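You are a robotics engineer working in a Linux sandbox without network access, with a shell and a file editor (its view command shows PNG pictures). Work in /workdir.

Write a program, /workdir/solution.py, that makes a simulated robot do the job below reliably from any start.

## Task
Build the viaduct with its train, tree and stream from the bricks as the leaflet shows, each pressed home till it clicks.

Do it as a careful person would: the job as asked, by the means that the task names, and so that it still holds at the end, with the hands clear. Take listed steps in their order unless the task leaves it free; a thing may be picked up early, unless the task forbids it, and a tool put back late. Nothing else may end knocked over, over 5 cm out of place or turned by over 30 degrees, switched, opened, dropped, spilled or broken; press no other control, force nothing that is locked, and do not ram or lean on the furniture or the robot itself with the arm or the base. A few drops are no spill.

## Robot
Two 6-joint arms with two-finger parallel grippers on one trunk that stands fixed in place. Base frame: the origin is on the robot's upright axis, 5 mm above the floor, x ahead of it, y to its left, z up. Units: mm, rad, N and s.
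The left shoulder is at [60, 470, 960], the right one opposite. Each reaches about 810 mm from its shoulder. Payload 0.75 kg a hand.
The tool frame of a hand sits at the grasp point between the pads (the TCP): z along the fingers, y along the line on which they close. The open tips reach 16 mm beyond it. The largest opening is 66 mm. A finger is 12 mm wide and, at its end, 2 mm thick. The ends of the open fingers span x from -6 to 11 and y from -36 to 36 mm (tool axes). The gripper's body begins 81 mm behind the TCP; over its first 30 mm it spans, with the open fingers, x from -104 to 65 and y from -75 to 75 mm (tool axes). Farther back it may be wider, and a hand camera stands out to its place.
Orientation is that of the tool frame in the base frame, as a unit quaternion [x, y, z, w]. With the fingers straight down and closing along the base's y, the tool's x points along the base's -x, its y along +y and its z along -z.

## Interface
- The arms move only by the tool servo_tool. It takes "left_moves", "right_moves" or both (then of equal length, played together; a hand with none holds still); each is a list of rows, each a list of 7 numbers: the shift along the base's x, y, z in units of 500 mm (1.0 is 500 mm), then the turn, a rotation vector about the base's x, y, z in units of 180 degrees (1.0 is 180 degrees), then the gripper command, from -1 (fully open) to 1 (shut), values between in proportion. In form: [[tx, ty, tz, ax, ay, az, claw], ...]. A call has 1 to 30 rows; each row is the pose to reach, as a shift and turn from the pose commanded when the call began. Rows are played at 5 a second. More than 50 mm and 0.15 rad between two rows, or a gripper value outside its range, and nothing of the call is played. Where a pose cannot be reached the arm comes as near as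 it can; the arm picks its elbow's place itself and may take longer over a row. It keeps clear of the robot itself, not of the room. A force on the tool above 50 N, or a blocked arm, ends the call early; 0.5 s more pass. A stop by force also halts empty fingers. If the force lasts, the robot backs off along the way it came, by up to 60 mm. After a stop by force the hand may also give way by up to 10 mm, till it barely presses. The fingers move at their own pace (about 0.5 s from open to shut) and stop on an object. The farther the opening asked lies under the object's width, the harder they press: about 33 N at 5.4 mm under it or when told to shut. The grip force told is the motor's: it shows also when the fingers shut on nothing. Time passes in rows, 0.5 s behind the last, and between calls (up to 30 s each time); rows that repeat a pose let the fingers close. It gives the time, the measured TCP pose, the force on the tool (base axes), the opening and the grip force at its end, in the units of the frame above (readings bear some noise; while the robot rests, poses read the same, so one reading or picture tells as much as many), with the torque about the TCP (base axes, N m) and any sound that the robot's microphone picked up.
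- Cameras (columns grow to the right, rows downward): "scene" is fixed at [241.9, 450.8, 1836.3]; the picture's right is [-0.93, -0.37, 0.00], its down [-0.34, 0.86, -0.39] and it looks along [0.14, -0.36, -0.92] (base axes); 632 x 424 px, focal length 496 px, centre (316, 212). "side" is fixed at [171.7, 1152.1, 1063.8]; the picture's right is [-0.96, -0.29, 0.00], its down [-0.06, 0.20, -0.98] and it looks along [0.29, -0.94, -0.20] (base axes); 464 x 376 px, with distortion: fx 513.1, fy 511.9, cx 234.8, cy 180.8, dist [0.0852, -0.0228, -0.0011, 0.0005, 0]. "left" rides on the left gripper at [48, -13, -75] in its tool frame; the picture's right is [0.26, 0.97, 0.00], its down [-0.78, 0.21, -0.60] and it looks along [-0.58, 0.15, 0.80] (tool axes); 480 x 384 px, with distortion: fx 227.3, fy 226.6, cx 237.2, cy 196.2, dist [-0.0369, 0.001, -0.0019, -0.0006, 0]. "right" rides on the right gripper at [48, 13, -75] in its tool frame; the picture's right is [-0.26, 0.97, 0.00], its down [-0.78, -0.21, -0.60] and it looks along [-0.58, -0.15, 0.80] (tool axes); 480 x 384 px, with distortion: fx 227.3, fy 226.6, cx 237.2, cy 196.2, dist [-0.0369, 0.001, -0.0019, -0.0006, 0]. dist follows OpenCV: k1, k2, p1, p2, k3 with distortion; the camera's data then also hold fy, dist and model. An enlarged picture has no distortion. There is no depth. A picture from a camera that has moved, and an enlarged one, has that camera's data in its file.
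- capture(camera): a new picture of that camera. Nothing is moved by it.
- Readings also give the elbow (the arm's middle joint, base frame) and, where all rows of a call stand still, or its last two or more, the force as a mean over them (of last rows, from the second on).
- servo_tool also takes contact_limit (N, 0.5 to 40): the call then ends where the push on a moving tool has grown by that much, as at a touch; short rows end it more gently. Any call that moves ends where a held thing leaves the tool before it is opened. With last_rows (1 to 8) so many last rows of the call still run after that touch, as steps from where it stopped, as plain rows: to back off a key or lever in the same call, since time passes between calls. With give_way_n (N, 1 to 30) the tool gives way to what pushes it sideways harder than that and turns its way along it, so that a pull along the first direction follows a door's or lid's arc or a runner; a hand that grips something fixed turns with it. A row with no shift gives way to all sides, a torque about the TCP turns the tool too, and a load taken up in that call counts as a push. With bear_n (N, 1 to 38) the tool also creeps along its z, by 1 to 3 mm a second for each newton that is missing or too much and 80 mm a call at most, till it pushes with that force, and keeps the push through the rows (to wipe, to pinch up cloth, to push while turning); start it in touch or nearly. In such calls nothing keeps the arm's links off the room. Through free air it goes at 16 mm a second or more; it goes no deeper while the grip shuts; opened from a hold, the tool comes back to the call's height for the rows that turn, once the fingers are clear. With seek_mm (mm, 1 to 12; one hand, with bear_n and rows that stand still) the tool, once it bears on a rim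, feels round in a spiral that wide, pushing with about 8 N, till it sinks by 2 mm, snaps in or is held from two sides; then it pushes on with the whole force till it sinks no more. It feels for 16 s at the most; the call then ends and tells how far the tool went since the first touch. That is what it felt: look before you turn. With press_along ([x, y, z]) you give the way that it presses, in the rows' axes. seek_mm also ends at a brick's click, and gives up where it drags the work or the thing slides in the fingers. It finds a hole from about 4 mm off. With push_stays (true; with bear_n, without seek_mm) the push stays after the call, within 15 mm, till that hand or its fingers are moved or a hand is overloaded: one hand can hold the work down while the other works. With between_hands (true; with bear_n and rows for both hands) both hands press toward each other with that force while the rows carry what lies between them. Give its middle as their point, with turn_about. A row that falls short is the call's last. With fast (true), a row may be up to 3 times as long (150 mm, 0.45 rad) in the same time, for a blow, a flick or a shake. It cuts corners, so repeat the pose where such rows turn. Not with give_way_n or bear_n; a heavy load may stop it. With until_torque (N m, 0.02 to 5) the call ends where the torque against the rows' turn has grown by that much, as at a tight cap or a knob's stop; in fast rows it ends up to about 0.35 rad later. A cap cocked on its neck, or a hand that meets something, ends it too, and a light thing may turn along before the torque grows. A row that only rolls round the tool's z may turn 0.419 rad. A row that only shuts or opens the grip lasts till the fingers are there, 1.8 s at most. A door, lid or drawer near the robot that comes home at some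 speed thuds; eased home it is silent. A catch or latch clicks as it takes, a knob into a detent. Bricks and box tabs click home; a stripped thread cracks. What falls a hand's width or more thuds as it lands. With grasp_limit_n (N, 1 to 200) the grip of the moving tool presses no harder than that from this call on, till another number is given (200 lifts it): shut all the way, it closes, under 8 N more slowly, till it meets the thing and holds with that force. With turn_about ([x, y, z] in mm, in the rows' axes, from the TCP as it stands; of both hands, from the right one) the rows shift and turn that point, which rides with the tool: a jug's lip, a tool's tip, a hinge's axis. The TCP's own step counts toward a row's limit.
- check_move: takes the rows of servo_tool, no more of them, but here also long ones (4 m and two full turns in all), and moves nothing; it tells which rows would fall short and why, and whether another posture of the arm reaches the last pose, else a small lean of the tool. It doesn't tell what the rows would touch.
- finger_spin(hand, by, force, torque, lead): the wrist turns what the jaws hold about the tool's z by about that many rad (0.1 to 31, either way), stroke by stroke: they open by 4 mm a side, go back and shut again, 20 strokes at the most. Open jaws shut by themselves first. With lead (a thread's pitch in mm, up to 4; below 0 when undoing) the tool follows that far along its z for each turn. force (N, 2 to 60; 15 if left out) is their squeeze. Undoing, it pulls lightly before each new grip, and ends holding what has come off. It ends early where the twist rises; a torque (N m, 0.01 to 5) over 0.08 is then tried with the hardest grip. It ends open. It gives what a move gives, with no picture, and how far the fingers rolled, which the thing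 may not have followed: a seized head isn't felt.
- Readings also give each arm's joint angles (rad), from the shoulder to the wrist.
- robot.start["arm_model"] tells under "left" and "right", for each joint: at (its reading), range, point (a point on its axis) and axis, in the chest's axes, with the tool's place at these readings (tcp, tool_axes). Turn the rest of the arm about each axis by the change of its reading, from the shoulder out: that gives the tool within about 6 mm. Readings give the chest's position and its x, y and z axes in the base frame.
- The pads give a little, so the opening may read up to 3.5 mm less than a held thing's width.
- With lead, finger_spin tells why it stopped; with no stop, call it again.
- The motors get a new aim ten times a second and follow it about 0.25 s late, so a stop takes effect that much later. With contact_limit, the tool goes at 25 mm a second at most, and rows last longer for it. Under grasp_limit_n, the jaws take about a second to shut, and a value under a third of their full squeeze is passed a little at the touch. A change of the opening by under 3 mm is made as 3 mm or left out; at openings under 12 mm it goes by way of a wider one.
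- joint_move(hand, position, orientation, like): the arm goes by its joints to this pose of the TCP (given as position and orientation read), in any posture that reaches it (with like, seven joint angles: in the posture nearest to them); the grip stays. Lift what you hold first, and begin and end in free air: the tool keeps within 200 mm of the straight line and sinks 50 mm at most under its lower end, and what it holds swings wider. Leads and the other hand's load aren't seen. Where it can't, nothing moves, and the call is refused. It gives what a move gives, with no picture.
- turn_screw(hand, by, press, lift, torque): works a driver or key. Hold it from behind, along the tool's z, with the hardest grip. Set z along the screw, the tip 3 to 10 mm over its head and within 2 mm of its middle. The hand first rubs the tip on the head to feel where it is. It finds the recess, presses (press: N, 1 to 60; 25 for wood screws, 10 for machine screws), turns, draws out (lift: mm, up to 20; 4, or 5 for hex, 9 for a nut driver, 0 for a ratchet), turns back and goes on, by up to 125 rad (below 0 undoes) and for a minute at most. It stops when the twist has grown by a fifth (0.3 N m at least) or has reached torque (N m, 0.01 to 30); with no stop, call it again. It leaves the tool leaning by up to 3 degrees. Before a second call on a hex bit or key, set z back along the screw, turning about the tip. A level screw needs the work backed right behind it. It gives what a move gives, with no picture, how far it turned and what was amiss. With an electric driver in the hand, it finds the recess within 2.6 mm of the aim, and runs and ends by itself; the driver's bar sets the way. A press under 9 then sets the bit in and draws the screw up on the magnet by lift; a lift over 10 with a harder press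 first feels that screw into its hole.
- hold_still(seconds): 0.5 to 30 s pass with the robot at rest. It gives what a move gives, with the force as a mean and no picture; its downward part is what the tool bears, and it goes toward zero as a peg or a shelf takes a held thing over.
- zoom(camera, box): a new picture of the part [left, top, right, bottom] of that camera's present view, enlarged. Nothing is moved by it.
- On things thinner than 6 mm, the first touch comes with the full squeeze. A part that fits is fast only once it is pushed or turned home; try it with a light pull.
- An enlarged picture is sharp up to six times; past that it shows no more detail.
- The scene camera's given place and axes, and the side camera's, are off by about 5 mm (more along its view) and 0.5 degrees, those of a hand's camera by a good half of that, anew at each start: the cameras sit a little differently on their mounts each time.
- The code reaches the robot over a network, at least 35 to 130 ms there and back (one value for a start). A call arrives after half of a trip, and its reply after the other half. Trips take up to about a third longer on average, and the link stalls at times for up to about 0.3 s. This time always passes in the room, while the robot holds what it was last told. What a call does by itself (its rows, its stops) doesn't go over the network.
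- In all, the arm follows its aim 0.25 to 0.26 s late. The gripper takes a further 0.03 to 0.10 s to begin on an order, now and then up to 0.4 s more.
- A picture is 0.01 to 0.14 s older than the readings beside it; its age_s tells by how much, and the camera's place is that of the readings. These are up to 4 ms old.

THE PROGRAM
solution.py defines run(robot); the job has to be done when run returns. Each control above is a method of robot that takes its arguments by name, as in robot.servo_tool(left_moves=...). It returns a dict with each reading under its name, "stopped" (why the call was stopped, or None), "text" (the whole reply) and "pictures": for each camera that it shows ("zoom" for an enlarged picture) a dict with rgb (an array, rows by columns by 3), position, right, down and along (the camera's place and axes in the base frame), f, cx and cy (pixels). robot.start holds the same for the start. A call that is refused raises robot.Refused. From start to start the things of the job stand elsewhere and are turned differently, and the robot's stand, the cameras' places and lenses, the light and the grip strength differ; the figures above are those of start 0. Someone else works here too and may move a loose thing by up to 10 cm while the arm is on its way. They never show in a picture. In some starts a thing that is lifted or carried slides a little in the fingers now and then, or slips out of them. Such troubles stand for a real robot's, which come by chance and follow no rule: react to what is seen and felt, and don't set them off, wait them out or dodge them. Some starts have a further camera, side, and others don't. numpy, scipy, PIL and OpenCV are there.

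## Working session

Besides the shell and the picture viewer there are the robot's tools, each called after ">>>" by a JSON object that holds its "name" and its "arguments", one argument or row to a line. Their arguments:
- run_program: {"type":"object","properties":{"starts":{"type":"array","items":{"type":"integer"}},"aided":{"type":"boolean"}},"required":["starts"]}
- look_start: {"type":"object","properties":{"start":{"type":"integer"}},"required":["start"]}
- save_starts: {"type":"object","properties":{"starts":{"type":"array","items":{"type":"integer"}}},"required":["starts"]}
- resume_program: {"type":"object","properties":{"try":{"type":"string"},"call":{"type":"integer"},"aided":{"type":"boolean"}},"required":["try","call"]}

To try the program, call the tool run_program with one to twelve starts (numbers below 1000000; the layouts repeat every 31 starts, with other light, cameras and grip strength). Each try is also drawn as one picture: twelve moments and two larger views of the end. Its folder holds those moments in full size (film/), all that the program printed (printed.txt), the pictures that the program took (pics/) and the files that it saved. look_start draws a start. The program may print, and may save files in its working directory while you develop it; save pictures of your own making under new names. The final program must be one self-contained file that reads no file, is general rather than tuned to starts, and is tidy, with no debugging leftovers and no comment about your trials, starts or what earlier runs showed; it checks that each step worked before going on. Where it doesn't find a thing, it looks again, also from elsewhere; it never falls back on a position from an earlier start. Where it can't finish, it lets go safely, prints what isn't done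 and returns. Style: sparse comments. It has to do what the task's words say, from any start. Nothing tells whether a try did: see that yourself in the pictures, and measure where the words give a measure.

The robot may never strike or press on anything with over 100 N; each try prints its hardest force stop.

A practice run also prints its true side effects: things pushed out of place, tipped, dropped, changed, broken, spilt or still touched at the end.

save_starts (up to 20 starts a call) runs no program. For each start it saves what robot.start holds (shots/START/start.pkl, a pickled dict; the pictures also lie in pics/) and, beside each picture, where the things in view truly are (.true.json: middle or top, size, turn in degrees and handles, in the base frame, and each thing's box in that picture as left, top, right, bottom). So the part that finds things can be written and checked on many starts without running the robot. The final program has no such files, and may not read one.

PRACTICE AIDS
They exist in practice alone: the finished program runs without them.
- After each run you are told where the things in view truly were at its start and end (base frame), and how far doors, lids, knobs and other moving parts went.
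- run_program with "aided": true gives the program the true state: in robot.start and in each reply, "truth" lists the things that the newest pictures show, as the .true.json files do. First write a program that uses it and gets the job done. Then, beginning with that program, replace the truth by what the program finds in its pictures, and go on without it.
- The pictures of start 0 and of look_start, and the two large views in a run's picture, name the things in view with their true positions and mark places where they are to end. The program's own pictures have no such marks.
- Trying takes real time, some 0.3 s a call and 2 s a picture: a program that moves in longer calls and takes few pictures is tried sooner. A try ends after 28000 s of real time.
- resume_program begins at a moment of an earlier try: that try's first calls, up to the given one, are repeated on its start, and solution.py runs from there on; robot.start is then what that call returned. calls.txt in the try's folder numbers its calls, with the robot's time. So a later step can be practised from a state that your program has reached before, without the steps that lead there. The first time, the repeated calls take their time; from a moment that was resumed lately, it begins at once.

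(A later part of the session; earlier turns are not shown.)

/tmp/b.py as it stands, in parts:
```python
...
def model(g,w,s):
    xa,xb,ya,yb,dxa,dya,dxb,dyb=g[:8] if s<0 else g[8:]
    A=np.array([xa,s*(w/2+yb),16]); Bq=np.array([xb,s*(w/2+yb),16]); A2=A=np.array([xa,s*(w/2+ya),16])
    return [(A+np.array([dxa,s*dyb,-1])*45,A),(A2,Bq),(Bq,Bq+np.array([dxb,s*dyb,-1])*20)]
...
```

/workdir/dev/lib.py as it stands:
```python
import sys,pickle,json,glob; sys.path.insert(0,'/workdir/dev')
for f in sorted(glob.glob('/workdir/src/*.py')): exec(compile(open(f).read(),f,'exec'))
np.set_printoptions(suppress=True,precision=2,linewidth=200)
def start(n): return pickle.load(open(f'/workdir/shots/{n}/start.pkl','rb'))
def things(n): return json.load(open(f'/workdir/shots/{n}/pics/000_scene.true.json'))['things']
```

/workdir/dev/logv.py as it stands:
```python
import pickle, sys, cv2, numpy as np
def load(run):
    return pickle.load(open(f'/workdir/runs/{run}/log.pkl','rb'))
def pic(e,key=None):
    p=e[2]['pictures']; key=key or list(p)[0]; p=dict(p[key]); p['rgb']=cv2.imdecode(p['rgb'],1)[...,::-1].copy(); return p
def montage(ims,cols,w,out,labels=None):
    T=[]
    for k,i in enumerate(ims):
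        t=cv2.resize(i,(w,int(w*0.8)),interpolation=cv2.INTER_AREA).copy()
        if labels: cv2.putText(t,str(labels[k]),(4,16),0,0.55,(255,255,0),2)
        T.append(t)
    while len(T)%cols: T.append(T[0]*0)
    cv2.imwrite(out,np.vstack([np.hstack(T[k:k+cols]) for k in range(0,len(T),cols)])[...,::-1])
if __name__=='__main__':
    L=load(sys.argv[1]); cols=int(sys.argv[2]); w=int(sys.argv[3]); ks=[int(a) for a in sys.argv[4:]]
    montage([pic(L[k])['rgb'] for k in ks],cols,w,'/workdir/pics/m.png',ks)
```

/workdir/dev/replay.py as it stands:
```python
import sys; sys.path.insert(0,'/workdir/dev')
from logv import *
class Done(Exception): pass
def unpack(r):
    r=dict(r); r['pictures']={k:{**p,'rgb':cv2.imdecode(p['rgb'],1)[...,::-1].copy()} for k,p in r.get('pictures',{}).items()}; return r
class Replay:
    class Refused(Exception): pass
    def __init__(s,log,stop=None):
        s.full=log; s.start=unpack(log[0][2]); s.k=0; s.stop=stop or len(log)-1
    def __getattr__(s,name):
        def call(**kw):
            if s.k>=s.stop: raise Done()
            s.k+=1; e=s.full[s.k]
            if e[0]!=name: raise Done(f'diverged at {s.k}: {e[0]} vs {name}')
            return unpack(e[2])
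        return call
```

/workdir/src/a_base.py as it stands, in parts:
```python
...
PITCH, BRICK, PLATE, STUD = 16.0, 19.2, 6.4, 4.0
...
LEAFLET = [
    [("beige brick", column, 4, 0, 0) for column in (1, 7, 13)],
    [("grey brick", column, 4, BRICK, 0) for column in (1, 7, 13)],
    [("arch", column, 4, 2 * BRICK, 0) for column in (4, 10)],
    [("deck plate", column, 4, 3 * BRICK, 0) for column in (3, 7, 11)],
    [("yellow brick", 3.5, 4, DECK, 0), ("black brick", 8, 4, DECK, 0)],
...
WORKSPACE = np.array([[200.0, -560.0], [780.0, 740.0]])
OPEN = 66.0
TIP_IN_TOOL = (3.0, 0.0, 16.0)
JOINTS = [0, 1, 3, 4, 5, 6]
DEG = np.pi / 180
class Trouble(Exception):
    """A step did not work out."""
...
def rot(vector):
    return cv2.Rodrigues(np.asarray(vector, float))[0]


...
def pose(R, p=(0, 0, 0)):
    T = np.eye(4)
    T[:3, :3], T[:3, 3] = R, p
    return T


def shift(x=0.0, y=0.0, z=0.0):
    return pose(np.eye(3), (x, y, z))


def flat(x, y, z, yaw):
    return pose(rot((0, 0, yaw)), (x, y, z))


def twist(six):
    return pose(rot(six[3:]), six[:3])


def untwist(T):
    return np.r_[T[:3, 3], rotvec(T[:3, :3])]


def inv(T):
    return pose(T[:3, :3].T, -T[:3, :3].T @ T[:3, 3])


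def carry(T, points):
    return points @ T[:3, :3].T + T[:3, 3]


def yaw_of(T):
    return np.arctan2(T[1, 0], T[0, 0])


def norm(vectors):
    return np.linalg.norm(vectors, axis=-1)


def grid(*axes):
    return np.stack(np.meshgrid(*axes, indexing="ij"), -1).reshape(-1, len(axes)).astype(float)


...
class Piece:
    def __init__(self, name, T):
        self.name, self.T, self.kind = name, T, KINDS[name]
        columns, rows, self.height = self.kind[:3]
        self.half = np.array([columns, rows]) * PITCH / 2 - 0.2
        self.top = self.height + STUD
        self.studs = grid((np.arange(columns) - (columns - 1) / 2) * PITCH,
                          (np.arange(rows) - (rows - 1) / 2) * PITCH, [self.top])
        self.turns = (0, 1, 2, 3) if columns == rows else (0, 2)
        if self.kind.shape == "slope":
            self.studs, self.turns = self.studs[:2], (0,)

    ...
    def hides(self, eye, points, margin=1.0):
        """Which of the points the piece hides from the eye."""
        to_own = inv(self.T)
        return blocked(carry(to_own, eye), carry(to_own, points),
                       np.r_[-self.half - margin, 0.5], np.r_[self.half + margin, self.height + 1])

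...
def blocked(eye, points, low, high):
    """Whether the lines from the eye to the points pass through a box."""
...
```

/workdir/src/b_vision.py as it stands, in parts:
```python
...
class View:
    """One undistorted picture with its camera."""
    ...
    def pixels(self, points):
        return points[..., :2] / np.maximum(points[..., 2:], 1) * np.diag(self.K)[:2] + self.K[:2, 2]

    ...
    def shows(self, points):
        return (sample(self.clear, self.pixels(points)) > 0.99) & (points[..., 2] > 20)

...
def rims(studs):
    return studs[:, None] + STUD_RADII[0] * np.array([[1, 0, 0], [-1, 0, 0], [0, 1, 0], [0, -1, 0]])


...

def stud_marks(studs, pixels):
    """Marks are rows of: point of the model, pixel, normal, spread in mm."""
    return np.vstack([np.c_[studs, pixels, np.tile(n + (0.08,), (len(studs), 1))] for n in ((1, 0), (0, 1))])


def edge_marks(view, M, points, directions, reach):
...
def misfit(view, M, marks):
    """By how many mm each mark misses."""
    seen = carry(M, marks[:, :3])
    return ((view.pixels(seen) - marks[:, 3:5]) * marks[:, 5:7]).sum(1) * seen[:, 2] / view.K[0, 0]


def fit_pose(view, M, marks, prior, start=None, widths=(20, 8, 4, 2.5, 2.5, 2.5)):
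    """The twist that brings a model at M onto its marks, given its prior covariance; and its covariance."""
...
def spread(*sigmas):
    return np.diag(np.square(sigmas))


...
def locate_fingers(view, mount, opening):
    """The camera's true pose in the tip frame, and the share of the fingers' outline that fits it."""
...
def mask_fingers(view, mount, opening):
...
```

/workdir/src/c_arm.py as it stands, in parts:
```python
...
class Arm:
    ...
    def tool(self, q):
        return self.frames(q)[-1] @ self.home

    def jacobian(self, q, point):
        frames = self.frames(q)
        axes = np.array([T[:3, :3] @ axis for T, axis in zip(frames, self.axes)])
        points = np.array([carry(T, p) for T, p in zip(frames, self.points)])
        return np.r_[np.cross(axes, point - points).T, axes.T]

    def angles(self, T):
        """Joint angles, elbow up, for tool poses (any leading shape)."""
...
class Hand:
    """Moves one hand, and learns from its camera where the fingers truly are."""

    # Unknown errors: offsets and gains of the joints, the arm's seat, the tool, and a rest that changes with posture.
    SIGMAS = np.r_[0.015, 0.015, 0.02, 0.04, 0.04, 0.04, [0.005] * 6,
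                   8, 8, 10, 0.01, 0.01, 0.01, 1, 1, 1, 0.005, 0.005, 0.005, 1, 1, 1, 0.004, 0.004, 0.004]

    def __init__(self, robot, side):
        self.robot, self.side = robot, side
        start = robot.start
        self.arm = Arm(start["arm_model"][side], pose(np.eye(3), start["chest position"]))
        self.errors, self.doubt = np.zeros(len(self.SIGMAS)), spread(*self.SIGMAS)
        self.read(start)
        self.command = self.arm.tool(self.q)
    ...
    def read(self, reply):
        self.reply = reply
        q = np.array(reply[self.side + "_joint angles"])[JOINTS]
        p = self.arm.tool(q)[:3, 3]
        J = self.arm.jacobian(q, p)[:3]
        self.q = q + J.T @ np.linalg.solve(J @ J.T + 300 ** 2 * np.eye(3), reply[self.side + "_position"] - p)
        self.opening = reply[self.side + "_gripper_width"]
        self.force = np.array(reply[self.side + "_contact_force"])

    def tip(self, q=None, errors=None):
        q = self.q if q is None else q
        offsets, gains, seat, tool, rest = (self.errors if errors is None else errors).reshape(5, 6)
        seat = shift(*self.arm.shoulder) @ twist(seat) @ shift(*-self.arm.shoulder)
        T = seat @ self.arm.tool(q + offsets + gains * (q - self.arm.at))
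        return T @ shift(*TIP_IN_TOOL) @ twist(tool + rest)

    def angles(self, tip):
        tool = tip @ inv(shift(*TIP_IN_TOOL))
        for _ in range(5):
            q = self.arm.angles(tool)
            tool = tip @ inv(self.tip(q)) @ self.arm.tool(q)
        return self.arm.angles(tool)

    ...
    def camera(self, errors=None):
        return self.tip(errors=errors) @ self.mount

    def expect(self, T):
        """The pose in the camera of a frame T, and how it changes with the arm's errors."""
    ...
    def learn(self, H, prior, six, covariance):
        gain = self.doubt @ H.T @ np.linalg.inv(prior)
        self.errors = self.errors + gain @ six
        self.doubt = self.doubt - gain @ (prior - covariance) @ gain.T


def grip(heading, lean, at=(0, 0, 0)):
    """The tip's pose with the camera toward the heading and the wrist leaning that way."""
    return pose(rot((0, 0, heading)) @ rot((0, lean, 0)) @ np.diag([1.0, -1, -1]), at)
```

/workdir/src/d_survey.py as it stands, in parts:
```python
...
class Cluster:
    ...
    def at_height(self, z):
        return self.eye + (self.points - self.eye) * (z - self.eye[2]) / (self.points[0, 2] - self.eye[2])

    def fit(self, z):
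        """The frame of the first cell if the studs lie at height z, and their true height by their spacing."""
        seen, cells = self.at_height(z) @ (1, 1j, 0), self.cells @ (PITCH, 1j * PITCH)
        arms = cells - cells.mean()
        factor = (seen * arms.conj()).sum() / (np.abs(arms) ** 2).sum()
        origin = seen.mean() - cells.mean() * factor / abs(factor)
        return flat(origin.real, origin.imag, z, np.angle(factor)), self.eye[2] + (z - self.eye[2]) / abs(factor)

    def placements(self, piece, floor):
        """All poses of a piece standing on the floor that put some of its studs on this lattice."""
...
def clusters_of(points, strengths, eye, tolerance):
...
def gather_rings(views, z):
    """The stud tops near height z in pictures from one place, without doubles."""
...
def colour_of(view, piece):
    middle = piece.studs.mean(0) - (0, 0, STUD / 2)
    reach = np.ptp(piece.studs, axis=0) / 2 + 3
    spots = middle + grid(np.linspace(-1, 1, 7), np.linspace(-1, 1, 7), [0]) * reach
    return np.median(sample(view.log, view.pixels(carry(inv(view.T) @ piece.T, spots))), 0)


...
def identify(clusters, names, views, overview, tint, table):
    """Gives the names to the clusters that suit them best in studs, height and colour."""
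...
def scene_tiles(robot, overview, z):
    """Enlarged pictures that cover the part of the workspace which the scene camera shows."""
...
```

```bash
cd /workdir; cat > /tmp/t4.py <<'EOF'
exec(open('/workdir/dev/lib.py').read())
from replay import *
A={}
for n in (9,13,15,26):
    rec,fr=pickle.load(open(f'/workdir/runs/013_start{n}/rec.pkl','rb')); print((fr[0].T*1e3).round(0).ravel())
    for V in range(5): A[V,n]=np.array([r[2] for r in rec if r[0]==V])
for V in range(5):
    for n in (9,13,15,26): a=A[V,n]; print(V,norm(a[:,:2]).round(1),'z %.1f %.1f'%(a[0,2],a[3:,2].std()),'rot %.1f'%(norm(a[3:,3:]).mean()*1e3))
    a=np.vstack([A[V,n][3:] for n in (9,13,15,26)]); print('   median',np.median(norm(a[:,:2])).round(2),'p<.6',(norm(a[:,:2])<.6).mean().round(2))
EOF
python3 /tmp/t4.py
```

```text
[ 2.  8.  7.  2.  2. -0. 10. 11.  9.  9.  6. 10.  2.  0. -0. -0. -1.  3.]
[ 1.  9.  7.  4.  3.  1. 10. 10. 13. 12. 14. 10.  2.  0. -1. -1.  1.  3.]
[ 2.  9.  7.  2.  3.  1. 10. 12.  9. 12.  6. 10. -0.  1. -0.  0. -0.  0.]
[ 3.  8.  8.  2.  2.  3. 10. 12. 13. 10. 10. 10.  1.  1. -0.  1. -2. -0.]
0 [0.5 1.1 0.6 0.4 1.6 0.5 0.4 0.3 0.7] z -0.7 1.7 rot 5.6
0 [2.7 2.3 1.7 2.  0.3 1.1 0.5 1.5 1.3] z 0.2 2.3 rot 4.4
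0 [1.7 1.5 1.  1.1 1.6 1.1 1.  1.  0.6] z 0.4 1.5 rot 3.7
0 [1.6 2.7 1.3 0.9 0.8 0.7 1.  1.5 2.5] z -0.1 1.4 rot 4.0
   median 1.01 p<.6 0.25
1 [1.  0.5 0.5 0.6 1.2 0.7 1.5 0.6 0.7] z 0.6 1.0 rot 4.5
1 [1.4 2.4 1.1 0.9 1.1 0.8 1.7 1.2 1.8] z 0.1 1.4 rot 4.5
1 [2.9 1.8 1.2 1.1 0.8 0.8 1.1 0.4 0.5] z 0.5 1.6 rot 4.2
1 [0.8 0.8 0.9 1.  0.4 0.9 1.  1.2 1.5] z -1.1 0.7 rot 6.9
   median 0.95 p<.6 0.17
2 [3.2 0.2 0.9 0.9 0.5 0.3 1.1 0.9 0.8] z 0.5 0.9 rot 3.7
2 [0.4 1.2 0.1 2.1 0.2 1.1 2.4 0.6 2.9] z 0.2 1.3 rot 6.2
2 [0.3 0.2 0.9 1.1 0.9 2.1 1.2 0.7 0.2] z 1.3 0.9 rot 6.0
2 [1.5 1.2 0.3 0.8 0.3 0.6 1.  1.  0.7] z -1.3 2.2 rot 3.5
   median 0.9 p<.6 0.25
3 [1.1 0.8 0.3 1.4 1.  0.2 0.5 1.  0.3] z 0.1 1.6 rot 3.5
3 [0.9 0.3 0.4 0.8 1.5 1.1 1.4 0.8 1.2] z -0.4 0.5 rot 3.6
3 [1.  1.4 0.8 0.9 0.6 0.4 1.2 1.2 0.6] z -1.4 1.7 rot 4.5
3 [1.1 1.1 1.3 1.4 0.3 1.5 1.  0.5 0.6] z 0.1 1.4 rot 3.7
   median 0.93 p<.6 0.33
4 [1.1 1.3 1.9 0.4 1.9 0.1 1.1 1.4 1.4] z 1.1 1.0 rot 5.9
4 [2.9 2.4 1.1 1.2 1.7 0.7 0.8 0.3 1.5] z -0.0 1.8 rot 5.1
4 [2.7 0.5 0.6 0.6 0.7 0.7 0.8 1.6 1.5] z 0.4 0.6 rot 4.8
4 [1.7 0.9 0.7 0.5 0.6 0.5 0.3 1.7 0.6] z -0.9 1.1 rot 3.4
   median 0.75 p<.6 0.33
```

```bash
cd /workdir && sed -i 's/300 \*\* 2 \* np.eye(3)/100 ** 2 * np.eye(3)/' src/c_arm.py && cat > /tmp/t5.py <<'EOF'
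exec(open('/workdir/dev/lib.py').read())
from replay import *
def data(run):
    L=load(run); h=Hand(type('R',(),{'start':unpack(L[0][2])}),'left'); D=[]
    for n,kw,r,dt in L[1:]:
        if n=='joint_move' and kw['hand']=='left': h.command=pose(Rotation.from_quat(kw['orientation']).as_matrix(),kw['position'])
        elif n=='servo_tool' and 'left_moves' in kw:
            row=np.array(kw['left_moves'][-1]); h.command=pose(rot(row[3:6]*np.pi)@h.command[:3,:3],h.command[:3,3]+row[:3]*500)
        else: continue
        h.read(r); J=h.arm.jacobian(h.q,h.arm.tool(h.q)[:3,3]); w=np.r_[r['left_contact_force'],np.array(r['left_torque'])*1e3]
        D.append((h.arm.angles(h.command)-h.q,-J.T@w/1e3,h.q,np.array(r['left_joint angles'])[JOINTS],J[2]))
    return np.array(D)
if __name__=='__main__':
  D=data('009_start3'); X=np.c_[D[:,0],np.ones(len(D))]; K=np.linalg.lstsq(X,D[:,1],rcond=None)[0]
  print(K.T.round(0)); print((D[:,1]-X@K).std(0),D[:,1].std(0))
  print(np.unique(D[:,3,3])[:25]*1e3)
  for k in list(range(4,16))+list(range(68,76)): print((D[k,0]*1e3).round(0),D[k,1])
EOF
python3 /tmp/t5.py
```

```text
[[ 22.   0.  -2.   3.  -4. -12.  -0.]
 [ 31.  37.  83.  42.  44. -13.   1.]
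 [ 78. -32. 141. 103. 101.   4.   0.]
 [  9.  -1.   4.   6.  -0.  -0.   0.]
 [ 36. -41.  56.  46.  50.   9.  -0.]
 [  2.  -1.   1.   3.  -0.   1.  -0.]]
[0.24 0.28 0.56 0.1  0.26 0.02] [0.25 0.5  1.5  0.12 0.88 0.03]
[-51. -49. -47. -45. -44. -42. -38. -37. -26. -24. -16. -14. -12. -10.  -5.  -3.   0.   2.   5.   7.   9.  10.  12.  14.  16.]
[ 2. -6. -2.  4. -2.  0.] [0.18 1.51 1.29 0.14 0.15 0.03]
[ 2. -8.  0.  6. -4.  0.] [-0.03  0.87  0.48  0.08 -0.09  0.03]
[ 2. -9.  1.  8. -6.  1.] [-0.34  0.64  0.89 -0.05  0.28  0.05]
[  2. -12.   2.  10.  -6.   1.] [ 0.43  1.05  1.13  0.26  0.21 -0.  ]
[ -1. -14.  -4.  10.  -2.  -1.] [-0.03  0.5   1.4   0.02  0.65  0.02]
[  1. -16.  -4.   2.  -1.   0.] [0.11 0.74 1.44 0.13 0.58 0.05]
[  2. -18.  -2.   3.  -3.  -2.] [0.54 0.5  1.27 0.28 0.59 0.05]
[  0. -20.  -1.   6.  -6.  -3.] [ 0.03 -0.12 -0.03  0.07  0.04  0.03]
[  1. -22.  -1.   8.  -3.  -3.] [-0.21  0.56  1.78 -0.05  0.91  0.01]
[  2. -24.  -5.   3.   1.  -1.] [ 0.38  0.39  1.91  0.17  1.07 -0.01]
[  4. -26.  -3.   5.  -1.   1.] [0.23 0.3  1.61 0.13 0.9  0.01]
[  1. -28.  -1.   6.  -3.   1.] [-0.13  0.12  1.54  0.    0.96  0.04]
[ -0. -26. -13.  -1.   3.   6.] [-0.1  -1.16 -0.64 -0.    0.12 -0.01]
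[  0.  -7. -10.   1.  -1.  -1.] [ 0.62 -0.34 -1.53  0.19 -0.88  0.01]
[  0. -26. -11.   1.  -1.  -1.] [-0.14 -0.96 -0.73 -0.01 -0.   -0.  ]
[  1.  -8. -10.   1.  -0.  -1.] [-0.13 -0.69 -1.61 -0.17 -0.75 -0.01]
[  0. -28.  -7.   1.  -4.  -1.] [ 0.34 -0.53 -0.23  0.19  0.13  0.02]
[ 2. -7. -7. -1. -0.  2.] [ 0.07 -0.38 -1.13  0.04 -0.62 -0.01]
[  1. -28.  -6.   0.  -3.   2.] [-0.16 -0.69  0.16  0.    0.47  0.01]
[ 2. -8. -7.  1. -2.  2.] [ 0.35 -0.56 -1.54  0.1  -0.77  0.02]
```

```bash
cd /workdir
cat > src/e_sight.py <<'EOF'
# ---------------------------------------------------------------- close looks

def in_sight(view, camera, studs, blockers):
    rim = rims(studs)
    seen = view.shows(carry(inv(camera), rim)).all(1)
    for piece in blockers:
        seen[seen] = ~piece.hides(camera[:3, 3], rim[seen]).any(1)
    return seen


def lattice_offset(studs, rings, strengths):
    """The small turn and shift that lays most of the studs on rings."""
    middle = studs.mean(0) * (1, 1, 0)
    step = 1.2 / norm((studs - middle)[:, :2]).max()
    i, j = np.nonzero(np.abs(studs[:, None, 2] - rings[:, 2]) < 1)
    bins, best = np.arange(-12.5, 13), (0, np.eye(4))
    nearness = 1 - 0.01 * norm(grid(bins[1:] - 0.5, bins[1:] - 0.5)).reshape(25, 25)
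    for yaw in np.arange(-7, 8) * step:
        turn = shift(*middle) @ flat(0, 0, 0, yaw) @ shift(*-middle)
        votes = np.histogram2d(*(rings[j] - carry(turn, studs[i])).T[:2], bins, weights=strengths[j])[0]
        votes = cv2.GaussianBlur(votes, (0, 0), 1.3, borderType=cv2.BORDER_CONSTANT) * nearness * (1 - 0.2 * abs(yaw))
        if votes.max() > best[0]:
            best = votes.max(), shift(*np.array(np.unravel_index(votes.argmax(), votes.shape)) - 12) @ turn
    return best[1]


def sight(hand, view, body, others):
    """Finds a rigid group of pieces in a hand's picture; corrects their poses and the hand's errors."""
    frame = body[0].T
    M, H = hand.expect(frame)
    seats = [inv(frame) @ piece.T for piece in body]
    studs = np.vstack([carry(seat, piece.studs) for seat, piece in zip(seats, body)])

    def visible(offset):
        for seat, piece in zip(seats, body):
            piece.T = frame @ offset @ seat
        return studs[in_sight(view, hand.camera(), carry(frame @ offset, studs), body + others)]

    def rings_round(offset, points, margin):
        levels = [points[np.abs(points[:, 2] - z) < 0.5] for z in np.unique(points[:, 2].round(1))]
        found = [view.rings(M @ offset, p[0, 2], p.min(0)[:2] - margin, p.max(0)[:2] + margin) for p in levels]
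        if sum(len(strengths) for _, strengths in found) < 2:
            raise Trouble(f"no studs where the {body[0].name} should be")
        return tuple(np.concatenate(part) for part in zip(*found))

    try:
        expected = visible(np.eye(4))
        rings, strengths = rings_round(np.eye(4), expected, 44)
        offset, tree, scores = lattice_offset(expected, rings, strengths), cKDTree(rings), {}
        for i, j in grid(range(-2, 3), range(-2, 3)):
            moved = offset @ shift(i * PITCH, j * PITCH)
            met = tree.query(carry(moved, visible(moved)))[0] < 2.5
            scores[i, j] = met.sum() - 0.5 * (~met).sum() - np.sqrt(met.sum()) * min(norm(moved[:2, 3]) / 40, 0.4)
        i, j = max(scores, key=scores.get)
        offset = offset @ shift(i * PITCH, j * PITCH)
        six, free = untwist(offset), max(1.5, norm(offset[:2, 3]))
        freedom = spread(free, free, 0.01, 1e-4, 1e-4, max(0.02, abs(six[5])))
        prior = H @ hand.doubt @ H.T + freedom + spread(0.1, 0.1, 0.1, 0.001, 0.001, 0.001)
        for reach in (3.5, 1.0):
            expected = visible(twist(six))
            rings = rings_round(twist(six), expected, 12)[0]
            distance, nearest = cKDTree(rings).query(expected)
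            met = distance < reach
            if met.sum() < max(min(3, len(studs)), 0.45 * len(expected)) or max(abs(i), abs(j)) > 1:
                raise Trouble(f"the {body[0].name} is not where it was")
            marks = stud_marks(expected[met], view.pixels(carry(M @ twist(six), rings[nearest[met]])))
            six, covariance = fit_pose(view, M, marks, prior, six)
        hand.learn(H, prior, six, covariance)
        found = hand.camera() @ M @ twist(six)
        frame = flat(*found[:2, 3], frame[2, 3], yaw_of(found))
        return M @ twist(six)
    finally:
        for seat, piece in zip(seats, body):
            piece.T = frame @ seat


def fit_piece(view, M, piece, prior, blockers=()):
    """The full pose in the camera of one piece that lies near M, from its studs and edges; and how well it fits."""
    rings, strengths = view.rings(M, piece.top, -piece.half - 14, piece.half + 14, least=0.4)
    studs = piece.studs[in_sight(view, piece.T @ inv(M), carry(piece.T, piece.studs), blockers)]
    marks, six = np.zeros((0, 8)), np.zeros(6)
    if len(rings) and len(studs):
        slides = grid(np.arange(-7, 7.1), [0], [0])
        distance, nearest = cKDTree(rings).query(studs + (slides @ piece.slides)[:, None])
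        best = (strengths[nearest] * np.exp(-(distance / 2.5) ** 2)).sum(1).argmax()
        met = distance[best] < 3.5
        marks = stud_marks(studs[met], view.pixels(carry(M, rings[nearest[best, met]])))
        six = fit_pose(view, M, marks, prior)[0]
    eye = inv(M @ twist(six))[:3, 3]
    points, directions = piece.edges(eye)
    seen = view.shows(carry(M @ twist(six), points))
    for stud in piece.studs:
        seen &= ~blocked(eye, points, stud - (5, 5, STUD), stud + (5, 5, 0.3))
    for other in blockers:
        seen &= ~other.hides(carry(piece.T, eye), carry(piece.T, points))
    for reach in (2.0, 1.0, 0.6):
        edges = edge_marks(view, M @ twist(six), points[seen], directions[seen], reach)
        six = fit_pose(view, M, np.r_[marks, edges], prior, six, (4, 2, 1.5))[0]
    fitting = np.abs(misfit(view, M @ twist(six), np.r_[marks, marks, marks, edges])) < 0.3
    return M @ twist(six), fitting.sum() / max(6 * len(studs) + seen.sum(), 20)


def sight_all(hand, view, pieces, table):
    """Learns the hand's errors from the pattern of the pieces, however large those errors are."""
    middle = shift(*hand.tip()[:2, 3], table)
    M, H = hand.expect(middle)
    view.T = hand.camera()
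    pairs = []
    for cluster in clusters_of(*gather_rings([view], table + BRICK - 2), view.T[:3, 3], 0.16):
        for piece in pieces:
            if sorted(cluster.cells.max(0)) == sorted(np.ptp(piece.studs[:, :2], axis=0) / PITCH):
                T = max(cluster.placements(piece, table), key=lambda T: T[:2, 0] @ piece.T[:2, 0])
                if norm((T - piece.T)[:3, 3]) < 70 and T[:2, 0] @ piece.T[:2, 0] > np.cos(14 * DEG):
                    pairs.append(((T - piece.T)[:3, 3], cluster, piece, T))
    agreeing = max(([b for b in pairs if norm(a[0] - b[0]) < 18] for a in pairs), default=[],
                   key=lambda some: sum(len(pair[1].cells) ** 0.5 for pair in some))
    if len(agreeing) < 2:
        raise Trouble(f"the {hand.side} camera does not recognise the pieces")
    marks = []
    for _, cluster, piece, T in agreeing:
        nearest = cKDTree(carry(T, piece.studs)).query(cluster.at_height(table + piece.top))[1]
        marks.append(stud_marks(carry(inv(middle) @ piece.T, piece.studs[nearest]),
                                view.pixels(carry(inv(view.T), cluster.points)), 0.7))
    prior = H @ hand.doubt @ H.T + spread(1, 1, 0.3, 0.003, 0.003, 0.005)
    hand.learn(H, prior, *fit_pose(view, M, np.vstack(marks), prior, widths=(50, 20, 8, 4, 2, 1, 1)))


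EOF
cat > src/f_plan.py <<'EOF'
# ---------------------------------------------------------------- planning

Move = namedtuple("Move", "cost hand piece grasp end")


def hand_points(opening, lowest=0):
    """Points on the fingers, gripper, camera and wrist in the tip frame."""
    fingers = [grid((-5.5 - 0.36 * back, 0, 5.5 + 0.2 * back), np.array([-1, 1]) * (opening / 2 + 2 + 0.48 * back), [-back])
               for back in (0, 9, 18, 30, 48, 72) if back >= lowest]
    return np.vstack(fingers + [grid(np.linspace(-107, 62, 7), np.linspace(-75, 75, 6), [-97]),
                                grid((35, 70), (-28, 0, 28), [-80]), grid((-115, 62), (-60, 60), [-170]),
                                grid((-50, 50), (-50, 50), [-230])])


def piece_points(piece, margin=0.0):
    a, b = piece.half + margin
    return grid(np.linspace(-a, a, int(a / 10) + 2), np.linspace(-b, b, int(b / 10) + 2), [0])


def grasps(piece, leans, at=0.0):
    """Tip poses, in the piece's frame, that hold it across its width."""
    count = 8 if piece.kind.shape == "round" else len(piece.turns) + (piece.kind.shape == "slope")
    height = 9.0 if piece.height == BRICK else 2.0
    return np.array([grip(2 * np.pi * k / count, lean * DEG, (at, 0, height + 4 * abs(np.sin(lean * DEG))))
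                     for k in range(count) for lean in leans])


class Relief:
    """The heights of what stands on and round the table, widened by a narrow and by a wide margin."""

    LOW, CELL, SHAPE = np.array([-200, -900]), 2.0, (900, 600)

    def __init__(self, pieces, table, back):
        self.table = table
        y, x = np.mgrid[:self.SHAPE[0], :self.SHAPE[1]] * self.CELL + self.LOW[::-1, None, None]
        self.maps = []
        for margin in (4, 14):
            leaflet = np.clip((back[0] * x + back[1] * y - back[2] + margin) * LEAFLET_SLOPE, 0, LEAFLET_HEIGHT)
            heights = np.where(x < TRUNK_FRONT + margin, TRUNK_TOP + margin, table + leaflet).astype(np.float32)
            for piece in sorted(pieces, key=lambda p: p.T[2, 3] + p.top):
                corners = carry(piece.T, piece_points(piece, margin))[:, :2]
                cells = cv2.convexHull(((corners - self.LOW) / self.CELL).round().astype(np.int32))
                cv2.fillConvexPoly(heights, cells, piece.T[2, 3] + piece.top + margin / 2)
            self.maps.append(heights)

    def gap(self, poses, points, wide=False):
        """How far the lowest of the points is above the relief, at each pose."""
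        x, y, z = np.moveaxis(poses[..., :3, :3] @ points.T + poses[..., :3, 3:], -2, 0)
        i = np.clip((x - self.LOW[0]) / self.CELL + 0.5, 0, self.SHAPE[1] - 1).astype(int)
        j = np.clip((y - self.LOW[1]) / self.CELL + 0.5, 0, self.SHAPE[0] - 1).astype(int)
        return (z - self.maps[wide][j, i]).min(-1)

    def strain(self, hand, tips, points):
        """How awkward the tip poses are for a hand; infinite where it cannot take them."""
        tools = tips @ inv(hand.tip()) @ hand.arm.tool(hand.q)
        q = hand.arm.angles(np.stack([tools, shift(z=HOVER) @ tools]))
        room = np.minimum(hand.arm.room(q), 1.8 - np.abs(q[..., 3])).min(0)
        cost, able = np.full(room.shape, np.inf), room > 0.04
        tips, lean = tips[able], np.arccos(np.clip(-tips[able][:, 2, 2], -1, 1))
        cost[able] = ((lean / (20 * DEG)) ** 2 + 0.1 / room[able] + np.clip(-self.gap(tips, points, True) / 10, 0, 2)
                      + np.where(self.gap(tips, points) < 0, np.inf, 0))
        return cost


class Planner:
    """Chooses hands, grasps and resting places that bring a piece to its place in the model."""

    def __init__(self, site, hands, piece, target):
        self.site, self.hands, self.piece, self.target = site, hands, piece, target
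        self.relief, self.open = site.relief(without=piece), hand_points(PICK_OPENING)
        self.turns = np.array([flat(0, 0, 0, k * np.pi / 2) for k in piece.turns])

    def ways_to_place(self):
        """Each hand and grasp that can set the piece in place, with its cost."""
        base = self.site.base
        options = grasps(self.piece, (-12, 0, 10, 20, 28), self.site.joints(self.target)[:, 0].mean())
        for hand in self.hands:
            tips = self.target.T @ options
            eyes = carry(inv(base.T), (tips @ hand.mount)[:, :3, 3])
            costs = (1.5 * self.relief.strain(hand, tips, hand_points(RELEASE_OPENING, lowest=9))
                     + np.clip((np.abs(eyes[:, :2]) - base.half + 10).max(1) / 15, 0, 2))
            for cost, grasp in zip(costs[costs < np.inf], options[costs < np.inf]):
                for turn in self.turns:
                    yield Move(cost, hand, self.piece, turn @ grasp, self.target.T @ inv(turn))

    def ways_to_lift(self, T):
        options = grasps(self.piece, (-25, -12, 0, 12, 24, 34, 42), self.piece.studs[:, 0].mean() / 2)
        for hand in self.hands:
            costs = self.relief.strain(hand, T @ options, self.open)
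            for cost, grasp in zip(costs[costs < np.inf], options[costs < np.inf]):
                yield Move(cost, hand, self.piece, grasp, None)

    def direct(self):
        moves = [way._replace(cost=way.cost + self.relief.strain(way.hand, (self.piece.T @ way.grasp)[None], self.open)[0])
                 for way in self.ways_to_place()]
        return cheapest(moves)

    def free_spots(self):
        spots = np.array([flat(x, y, self.site.table, 0) for x, y in self.site.spots])
        turns = np.array([flat(0, 0, 0, yaw * DEG) for yaw in range(0, 360, 30)])
        spots = (spots[:, None] @ turns).reshape(-1, 4, 4)
        return spots[self.relief.gap(spots, piece_points(self.piece, 2), True) > -1]

    def relay(self):
        """A move to a free spot from which the piece can be set in place."""
        spots, lifts, places = self.free_spots(), list(self.ways_to_lift(self.piece.T)), list(self.ways_to_place())
        if not (len(spots) and lifts and places):
            return None
        inward, onward = (np.array([way.cost + self.relief.strain(way.hand, spots @ way.grasp, self.open)
                                    for way in ways]) for ways in (lifts, places))
        costs = inward / 2 + onward.min(0) + norm((spots - self.piece.T)[:, :3, 3]) / 1000
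        lift, spot = np.unravel_index(costs.argmin(), costs.shape)
        return cheapest([lifts[lift]._replace(cost=costs.min() + RELAY_COST, end=spots[spot])])

    def drag(self):
        """A pull with the fingertips that brings a far piece within grasp."""
        piece, moves = self.piece, []
        for hand in self.hands:
            x, y = (hand.arm.shoulder - piece.T[:3, 3])[:2]
            home = np.arctan2(y, x)
            touches = np.array([grip(home + side * DEG, lean * DEG,
                                     carry(piece.T, piece.studs.mean(0)) + (0, 0, 5 * np.sin(lean * DEG) - STUD))
                                for side in (-20, 0, 20) for lean in range(0, 51, 5)])
            costs = self.relief.strain(hand, touches, hand_points(0))
            for side, length in grid(range(-90, 91, 15), range(30, 151, 15)) if costs.min() < np.inf else ():
                pull = length * np.array([np.cos(home + side * DEG), np.sin(home + side * DEG)])
                path = np.array([shift(*pull * part) for part in np.linspace(0.1, 1, 10)])
                lift = cheapest(self.ways_to_lift(path[-1] @ piece.T))
                if lift and norm(self.site.spots - piece.T[:2, 3] - pull).min() < 20:
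                    touch = touches[costs.argmin()]
                    cost = (lift.cost + length / 50 + 20 * np.mean(self.relief.gap(path @ piece.T, piece_points(piece)) < -1)
                            + self.relief.strain(hand, path @ touch, hand_points(0)).max())
                    moves.append(Move(cost, hand, piece, inv(piece.T) @ touch, path[-1] @ piece.T))
        return cheapest(moves)


def cheapest(moves):
    return min((move for move in moves if move and move.cost < np.inf), key=lambda move: move.cost, default=None)


EOF
cat >> src/d_survey.py <<'EOF'
class Site:
    """What is known of the table, the model on its base plate and the loose pieces."""

    def __init__(self, table):
        self.table, self.base = table, Piece("base plate", None)
        self.model, self.loose = [self.base], []
        self.wanted = [entry[0] for step in LEAFLET for entry in step]
        self.home = self.spots = self.back = None

    def target(self, name, column, row, level, turns):
        x, y = (np.array([column, row]) - np.array(self.base.kind[:2]) / 2) * PITCH
        return Piece(name, self.base.T @ flat(x, y, PLATE + level, turns * np.pi / 2))

    def joints(self, target):
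        """The studs of the model that a piece takes in, in its own frame."""
        studs = np.vstack([carry(inv(target.T) @ piece.T, piece.studs) for piece in self.model])
        return studs[(np.abs(studs - (0, 0, STUD)) < np.r_[target.half, 1]).all(1)]

    def relief(self, without=None):
        return Relief([piece for piece in self.model + self.loose if piece is not without], self.table, self.back)

    def move_model(self, T):
        for piece in self.model[1:]:
            piece.T = T @ inv(self.base.T) @ piece.T
        self.base.T = T

    def find_model(self, cluster, rings, overview):
        tree, before = cKDTree(rings), self.base.T

        def score(T):
            self.move_model(T)
            studs = carry(T, self.base.studs)
            met = tree.query(studs[in_sight(overview, overview.T, studs, self.model)])[0] < 3
            return met.sum() - 0.5 * (~met).sum() + (0 if before is None else 5 * T[:2, 0] @ before[:2, 0])

        self.move_model(max(cluster.placements(self.base, self.table), key=score))

    def strangers(self, points, eye, known):
        """Which of the ring centres do not belong to the known pieces."""
        on_table = eye + (points - eye) * (self.table - eye[2]) / (points[:, 2:] - eye[2])
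        return ~np.any([piece.hides(eye, on_table, 3) for piece in known], 0)

    def survey(self, robot):
        overview = View(robot.capture(camera="scene")["pictures"]["scene"])
        eye, z = overview.T[:3, 3], self.table + BRICK
        views = scene_tiles(robot, overview, z)
        points, strengths = gather_rings(views, z)
        plate = max(clusters_of(points, strengths, eye, 0.07), key=lambda c: len(c.cells), default=None)
        if plate is None or len(plate.cells) < 14:
            raise Trouble("the base plate is not in sight")
        if self.home is None:
            self.table = plate.fit(z)[1] - self.base.top
        self.find_model(plate, eye + (points - eye) * (self.table + self.base.top - eye[2]) / (z - eye[2]), overview)
        free = self.strangers(points, eye, self.model)
        clusters, tint = clusters_of(points[free], strengths[free], eye, 0.07), np.zeros(3)
        for _ in range(3):
            self.loose = identify(clusters, self.wanted, views, overview, tint, self.table)
            tint = np.median([colour_of(overview, piece) - np.log(np.array(piece.kind.colour) + 15.0)
                              for piece in self.loose + [self.base]], 0)

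    def lay_out(self):
        """Takes the ground that the pieces cover as the free table, with the leaflet standing behind it."""
        self.home = self.base.T
        corners = np.vstack([carry(piece.T, piece_points(piece)) for piece in self.model + self.loose])
        hull = cv2.convexHull(corners[:, :2].astype(np.float32))
        self.spots = np.array([spot for spot in grid(*[np.arange(low, high, 16) for low, high in zip(*WORKSPACE)])
                               if cv2.pointPolygonTest(hull, tuple(spot), True) > 28])
        angle = ((cv2.minAreaRect(hull)[2] + 45) % 90 - 45) * DEG
        away = np.array([np.cos(angle), np.sin(angle)])
        self.back = np.r_[away, (corners[:, :2] @ away).max() + 25]


EOF
python3 - <<'EOF'
s=open('/workdir/src/a_base.py').read()
s=s.replace("OPEN = 66.0\n","""TRUNK_FRONT, TRUNK_TOP = 192.0, 852.0
LEAFLET_SLOPE, LEAFLET_HEIGHT = 3.0, 330.0

OPEN, PICK_OPENING, RELEASE_OPENING = 66.0, 46.0, 40.0
HOVER = 38.0
RELAY_COST = 6.0
""")
s=s.replace('''        if self.kind.shape == "slope":
            self.studs, self.turns''','''        self.slides = np.eye(3)
        if self.kind.shape == "slope":
            self.studs, self.turns''')
open('/workdir/src/a_base.py','w').write(s)
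s=open('/workdir/src/b_vision.py').read()
s=s.replace("def stud_marks(studs, pixels):","def stud_marks(studs, pixels, sigma=0.08):").replace("n + (0.08,)","n + (sigma,)")
open('/workdir/src/b_vision.py','w').write(s)
EOF
cat >> dev/lib.py <<'EOF'
TN={'green base':'base plate','beige two-by-two':'beige brick','grey two-by-two':'grey brick','beige two-by-six':'arch','dark grey':'deck plate','black':'black brick','yellow':'yellow brick','red two-by-two brick':'red brick','red two-by-two sloped':'red slope'}
def true_pieces(tr):
    return [Piece(v,flat(*t['centre'][:2],t['foot_top_z'][0],t['yaw']*DEG)) for t in tr for k,v in TN.items() if t['name'].startswith(k)]
def fmt(s): return np.r_[s[:3],s[3:]/DEG]
EOF
cat > dev/t_survey.py <<'EOF'
exec(open('/workdir/dev/lib.py').read())
from replay import *
import time
for run in sys.argv[1:]:
    L=load(run); k=[i for i,e in enumerate(L) if e[0]=='capture'][0]; r=Replay(L); r.k=k-1
    s=Site(760-BRICK); t=time.time(); s.survey(r); s.lay_out(); T=true_pieces(things(int(run.split('start')[1])%31))
    print(run,'tiles',r.k-k,'t %.1f'%(time.time()-t),'table %.1f'%s.table,T[0].T[2,3],'found',len(s.loose),s.back)
    off=(s.base.T-T[0].T)[:2,3]; E=[]
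    for t in T[1:]:
        c=[p for p in s.loose if p.name==t.name and norm((p.T-t.T)[:2,3]-off)<12]
        if not c: print('  MISSING',t.name); continue
        per=360/len(t.turns); E.append((norm((c[0].T-t.T)[:2,3]-off),((yaw_of(c[0].T)-yaw_of(t.T))/DEG+per/2)%per-per/2))
    print('  off',off,'max err',np.abs(E[:-1]).max(0),'slope',np.array(E[-1]))
    ov=View(unpack(L[k][2])['pictures']['scene']); print('  ',{p.name[:5]:tuple(int(a) for a in np.exp(colour_of(ov,p))-15) for p in s.loose+[s.base]})
    for side in ('left','right'):
        ks=[i for i,e in enumerate(L) if e[0]=='zoom' and e[1]['camera']==side]
        h=Hand(r,side); h.read(L[ks[0]-1][2]); h.mount,q=locate_fingers(View(pic(L[ks[0]])),h.mount,h.opening); o=[]
        for j in ks[1:3]:
            v=View(pic(L[j])); mask_fingers(v,h.mount,h.opening); t0=h.tip()
            try: sight_all(h,v,s.model+s.loose,s.table); o.append(fmt(untwist(inv(t0)@h.tip())).round(1))
            except Trouble as e: o.append(str(e))
        print('  ',side,round(q,2),*o)
EOF
python3 dev/t_survey.py 013_start9 013_start13 013_start15 013_start26
```

```text
013_start9 tiles 12 t 1.8 table 736.7 737.0 found 19 [  0.99   0.14 645.29]
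  off [-1.84  1.  ] max err [2.62 0.92] slope [1.35 0.6 ]
   {'beige': (227, 192, 122), 'grey ': (138, 135, 130), 'arch': (208, 175, 111), 'deck ': (109, 94, 84), 'yello': (229, 147, 6), 'black': (34, 27, 27), 'red b': (203, 25, 16), 'red s': (182, 20, 14), 'white': (249, 246, 229), 'blue ': (36, 80, 162), 'brown': (130, 87, 57), 'lime ': (164, 195, 36), 'base ': (42, 128, 44)}
   left 0.99 [ 5.9  1.   0.8  0.7  2.2 -1.8] [-0.2 -1.  -0.6 -0.3  0.1 -0.1]
   right 1.0 [-2.6  8.2  0.3 -2.4 -2.6  0.9] [ 0.2  0.  -0.1  0.  -0.2 -0. ]
013_start13 tiles 12 t 2.0 table 753.4 750.0 found 18 [  1.    -0.09 646.72]
  off [ 0.05 11.79] max err [3.41 2.65] slope [ 1.55 -0.15]
   {'beige': (204, 161, 109), 'grey ': (175, 147, 126), 'arch': (182, 139, 92), 'deck ': (104, 87, 71), 'yello': (198, 110, 13), 'black': (31, 22, 17), 'red b': (179, 34, 40), 'red s': (177, 35, 38), 'white': (232, 225, 199), 'blue ': (128, 113, 141), 'brown': (98, 53, 34), 'base ': (149, 151, 93)}
   left 1.0 [ 9.7  7.6 -0.7 -3.1 -2.1 -1.9] [-1.2  1.1 -1.3  0.4  0.7 -0.1]
   right 1.0 [-5.6 11.  -2.5  1.  -1.2 -0.3] [-0.8 -1.3 -0.3 -0.5  0.4 -0. ]
013_start15 tiles 12 t 1.9 table 735.9 733.0 found 19 [  0.99   0.12 658.33]
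  off [1.08 6.18] max err [2.63 0.53] slope [ 0.81 -0.14]
   {'beige': (173, 151, 92), 'grey ': (105, 102, 93), 'arch': (167, 146, 87), 'deck ': (56, 53, 47), 'yello': (165, 115, 4), 'black': (22, 19, 15), 'red b': (143, 24, 4), 'red s': (153, 29, 4), 'white': (201, 193, 170), 'blue ': (45, 56, 118), 'brown': (69, 40, 12), 'lime ': (131, 160, 43), 'base ': (88, 114, 63)}
   left 0.97 [ 8.9  2.9  1.2  2.7 -1.9 -2.5] [-1.9  0.5 -3.5  0.2  1.2  0.1]
   right 0.99 [-4.   3.4 -3.   0.8 -0.5 -1.9] [ 0.1  0.4 -0.1  0.1 -0.  -0. ]
013_start26 tiles 15 t 2.0 table 768.6 751.0 found 19 [  1.     0.05 673.06]
  off [-9.28 -1.4 ] max err [2.54 1.74] slope [3.97 6.33]
   {'beige': (246, 214, 170), 'grey ': (174, 157, 168), 'arch': (229, 193, 151), 'deck ': (140, 120, 113), 'yello': (242, 181, 75), 'black': (46, 35, 35), 'red b': (210, 56, 37), 'red s': (205, 61, 38), 'white': (252, 251, 251), 'blue ': (172, 144, 207), 'brown': (200, 157, 130), 'lime ': (196, 217, 90), 'base ': (108, 151, 107)}
   left 0.94 [  4.3 -13.4 -14.4   1.8   0.4   2.1] [ 4.3  3.3 -1.9  1.1 -1.4  0.4]
   right 0.99 [  2.4   8.9 -21.1  -0.1  -1.2  -0.2] [ 1.1  1.1  1.2  0.5 -0.5  0. ]
```

```bash
cd /workdir && sed -i 's/8, 8, 10, 0.01/9, 9, 15, 0.01/' src/c_arm.py && cat > dev/crops.py <<'EOF'
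exec(open('/workdir/dev/lib.py').read())
from replay import *
rows=[]
for run in sys.argv[1:]:
    L=load(run); k=[i for i,e in enumerate(L) if e[0]=='capture'][0]; r=Replay(L); r.k=k
    ov=View(pic(L[k])); V=scene_tiles(r,ov,760); C=[c for c in clusters_of(*gather_rings(V,760),ov.T[:3,3],.07) if len(c.cells)<9]
    ims=[]
    for c in sorted(C,key=lambda c:-c.strengths.mean())[:20]:
        P=c.points.mean(0); v=min(V,key=lambda v:np.abs(v.pixels(carry(inv(v.T),P))/v.size-.5).max())
        im=cv2.getRectSubPix(v.rgb,(120,120),tuple(v.pixels(carry(inv(v.T),P)))); cv2.putText(im,'%d %.2f'%(len(c.cells),c.strengths.mean()),(2,12),0,.45,(0,255,255),1); ims.append(im)
    print(len(C)); ims+=[ims[0]*0]*(20-len(ims)); rows+=[np.hstack(ims[:10]),np.hstack(ims[10:])]
cv2.imwrite('/workdir/pics/m.png',np.vstack(rows)[...,::-1])
EOF
python3 dev/crops.py 013_start13 013_start26
```

```text
20
18
```

View /workdir/pics/m.png

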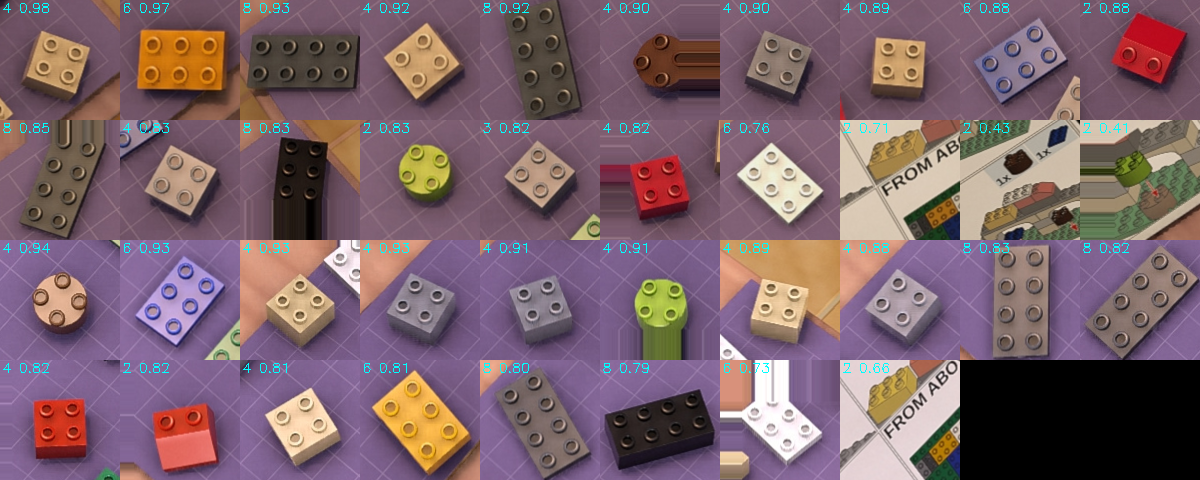

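```bash
cd /workdir && cat > /tmp/t6.py <<'EOF'
exec(open('/workdir/dev/lib.py').read())
from replay import *
L=load('013_start13'); k=[i for i,e in enumerate(L) if e[0]=='capture'][0]; r=Replay(L); r.k=k
ov=View(pic(L[k])); V=scene_tiles(r,ov,760); P,S=gather_rings(V,760)
print([L[k+1+i][1]['box'] for i in range(12)], V[0].K[0,0]/ov.K[0,0],V[0].size)
for c in clusters_of(P,S,ov.T[:3,3],.07):
    if len(c.cells)<4 and c.strengths.mean()>.8:
        m=c.points.mean(0); print('c',c.points[:,:2].ravel())
        for i,v in enumerate(V):
            p,s=gather_rings([v],760) if len(v.rings(inv(v.T),760,m[:2]-30,m[:2]+30)[0]) else (np.zeros((0,3)),np.zeros(0))
            ok=norm(p-m)<25
            if ok.any(): print('  ',i,p[ok,:2].ravel(),s[ok])
EOF
python3 /tmp/t6.py
```

```text
[[0, 109, 178, 229], [0, 221, 178, 340], [0, 304, 178, 424], [167, 0, 345, 120], [167, 109, 345, 229], [167, 221, 345, 340], [167, 304, 345, 424], [337, 0, 515, 120], [337, 109, 515, 229], [337, 221, 515, 340], [337, 304, 515, 424], [454, 109, 632, 229]] 3.5332246229107214 [632 424]
c [547.7  -15.32 545.35   0.53 561.48   2.79]
   4 [547.7  -15.32 565.19 -14.18 545.35   0.53 561.48   2.79] [0.81 0.79 0.84 0.83]
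c [577.37  61.94 589.62  70.45]
   4 [583.95  48.66 599.7   56.11 577.37  61.94 589.62  70.45] [0.84 0.85 0.82 0.83]
c [389.47 252.27 404.2  259.41]
   5 [389.59 252.17 404.34 259.33] [0.85 0.82]
   6 [389.47 252.27 404.2  259.41] [0.89 0.87]
```

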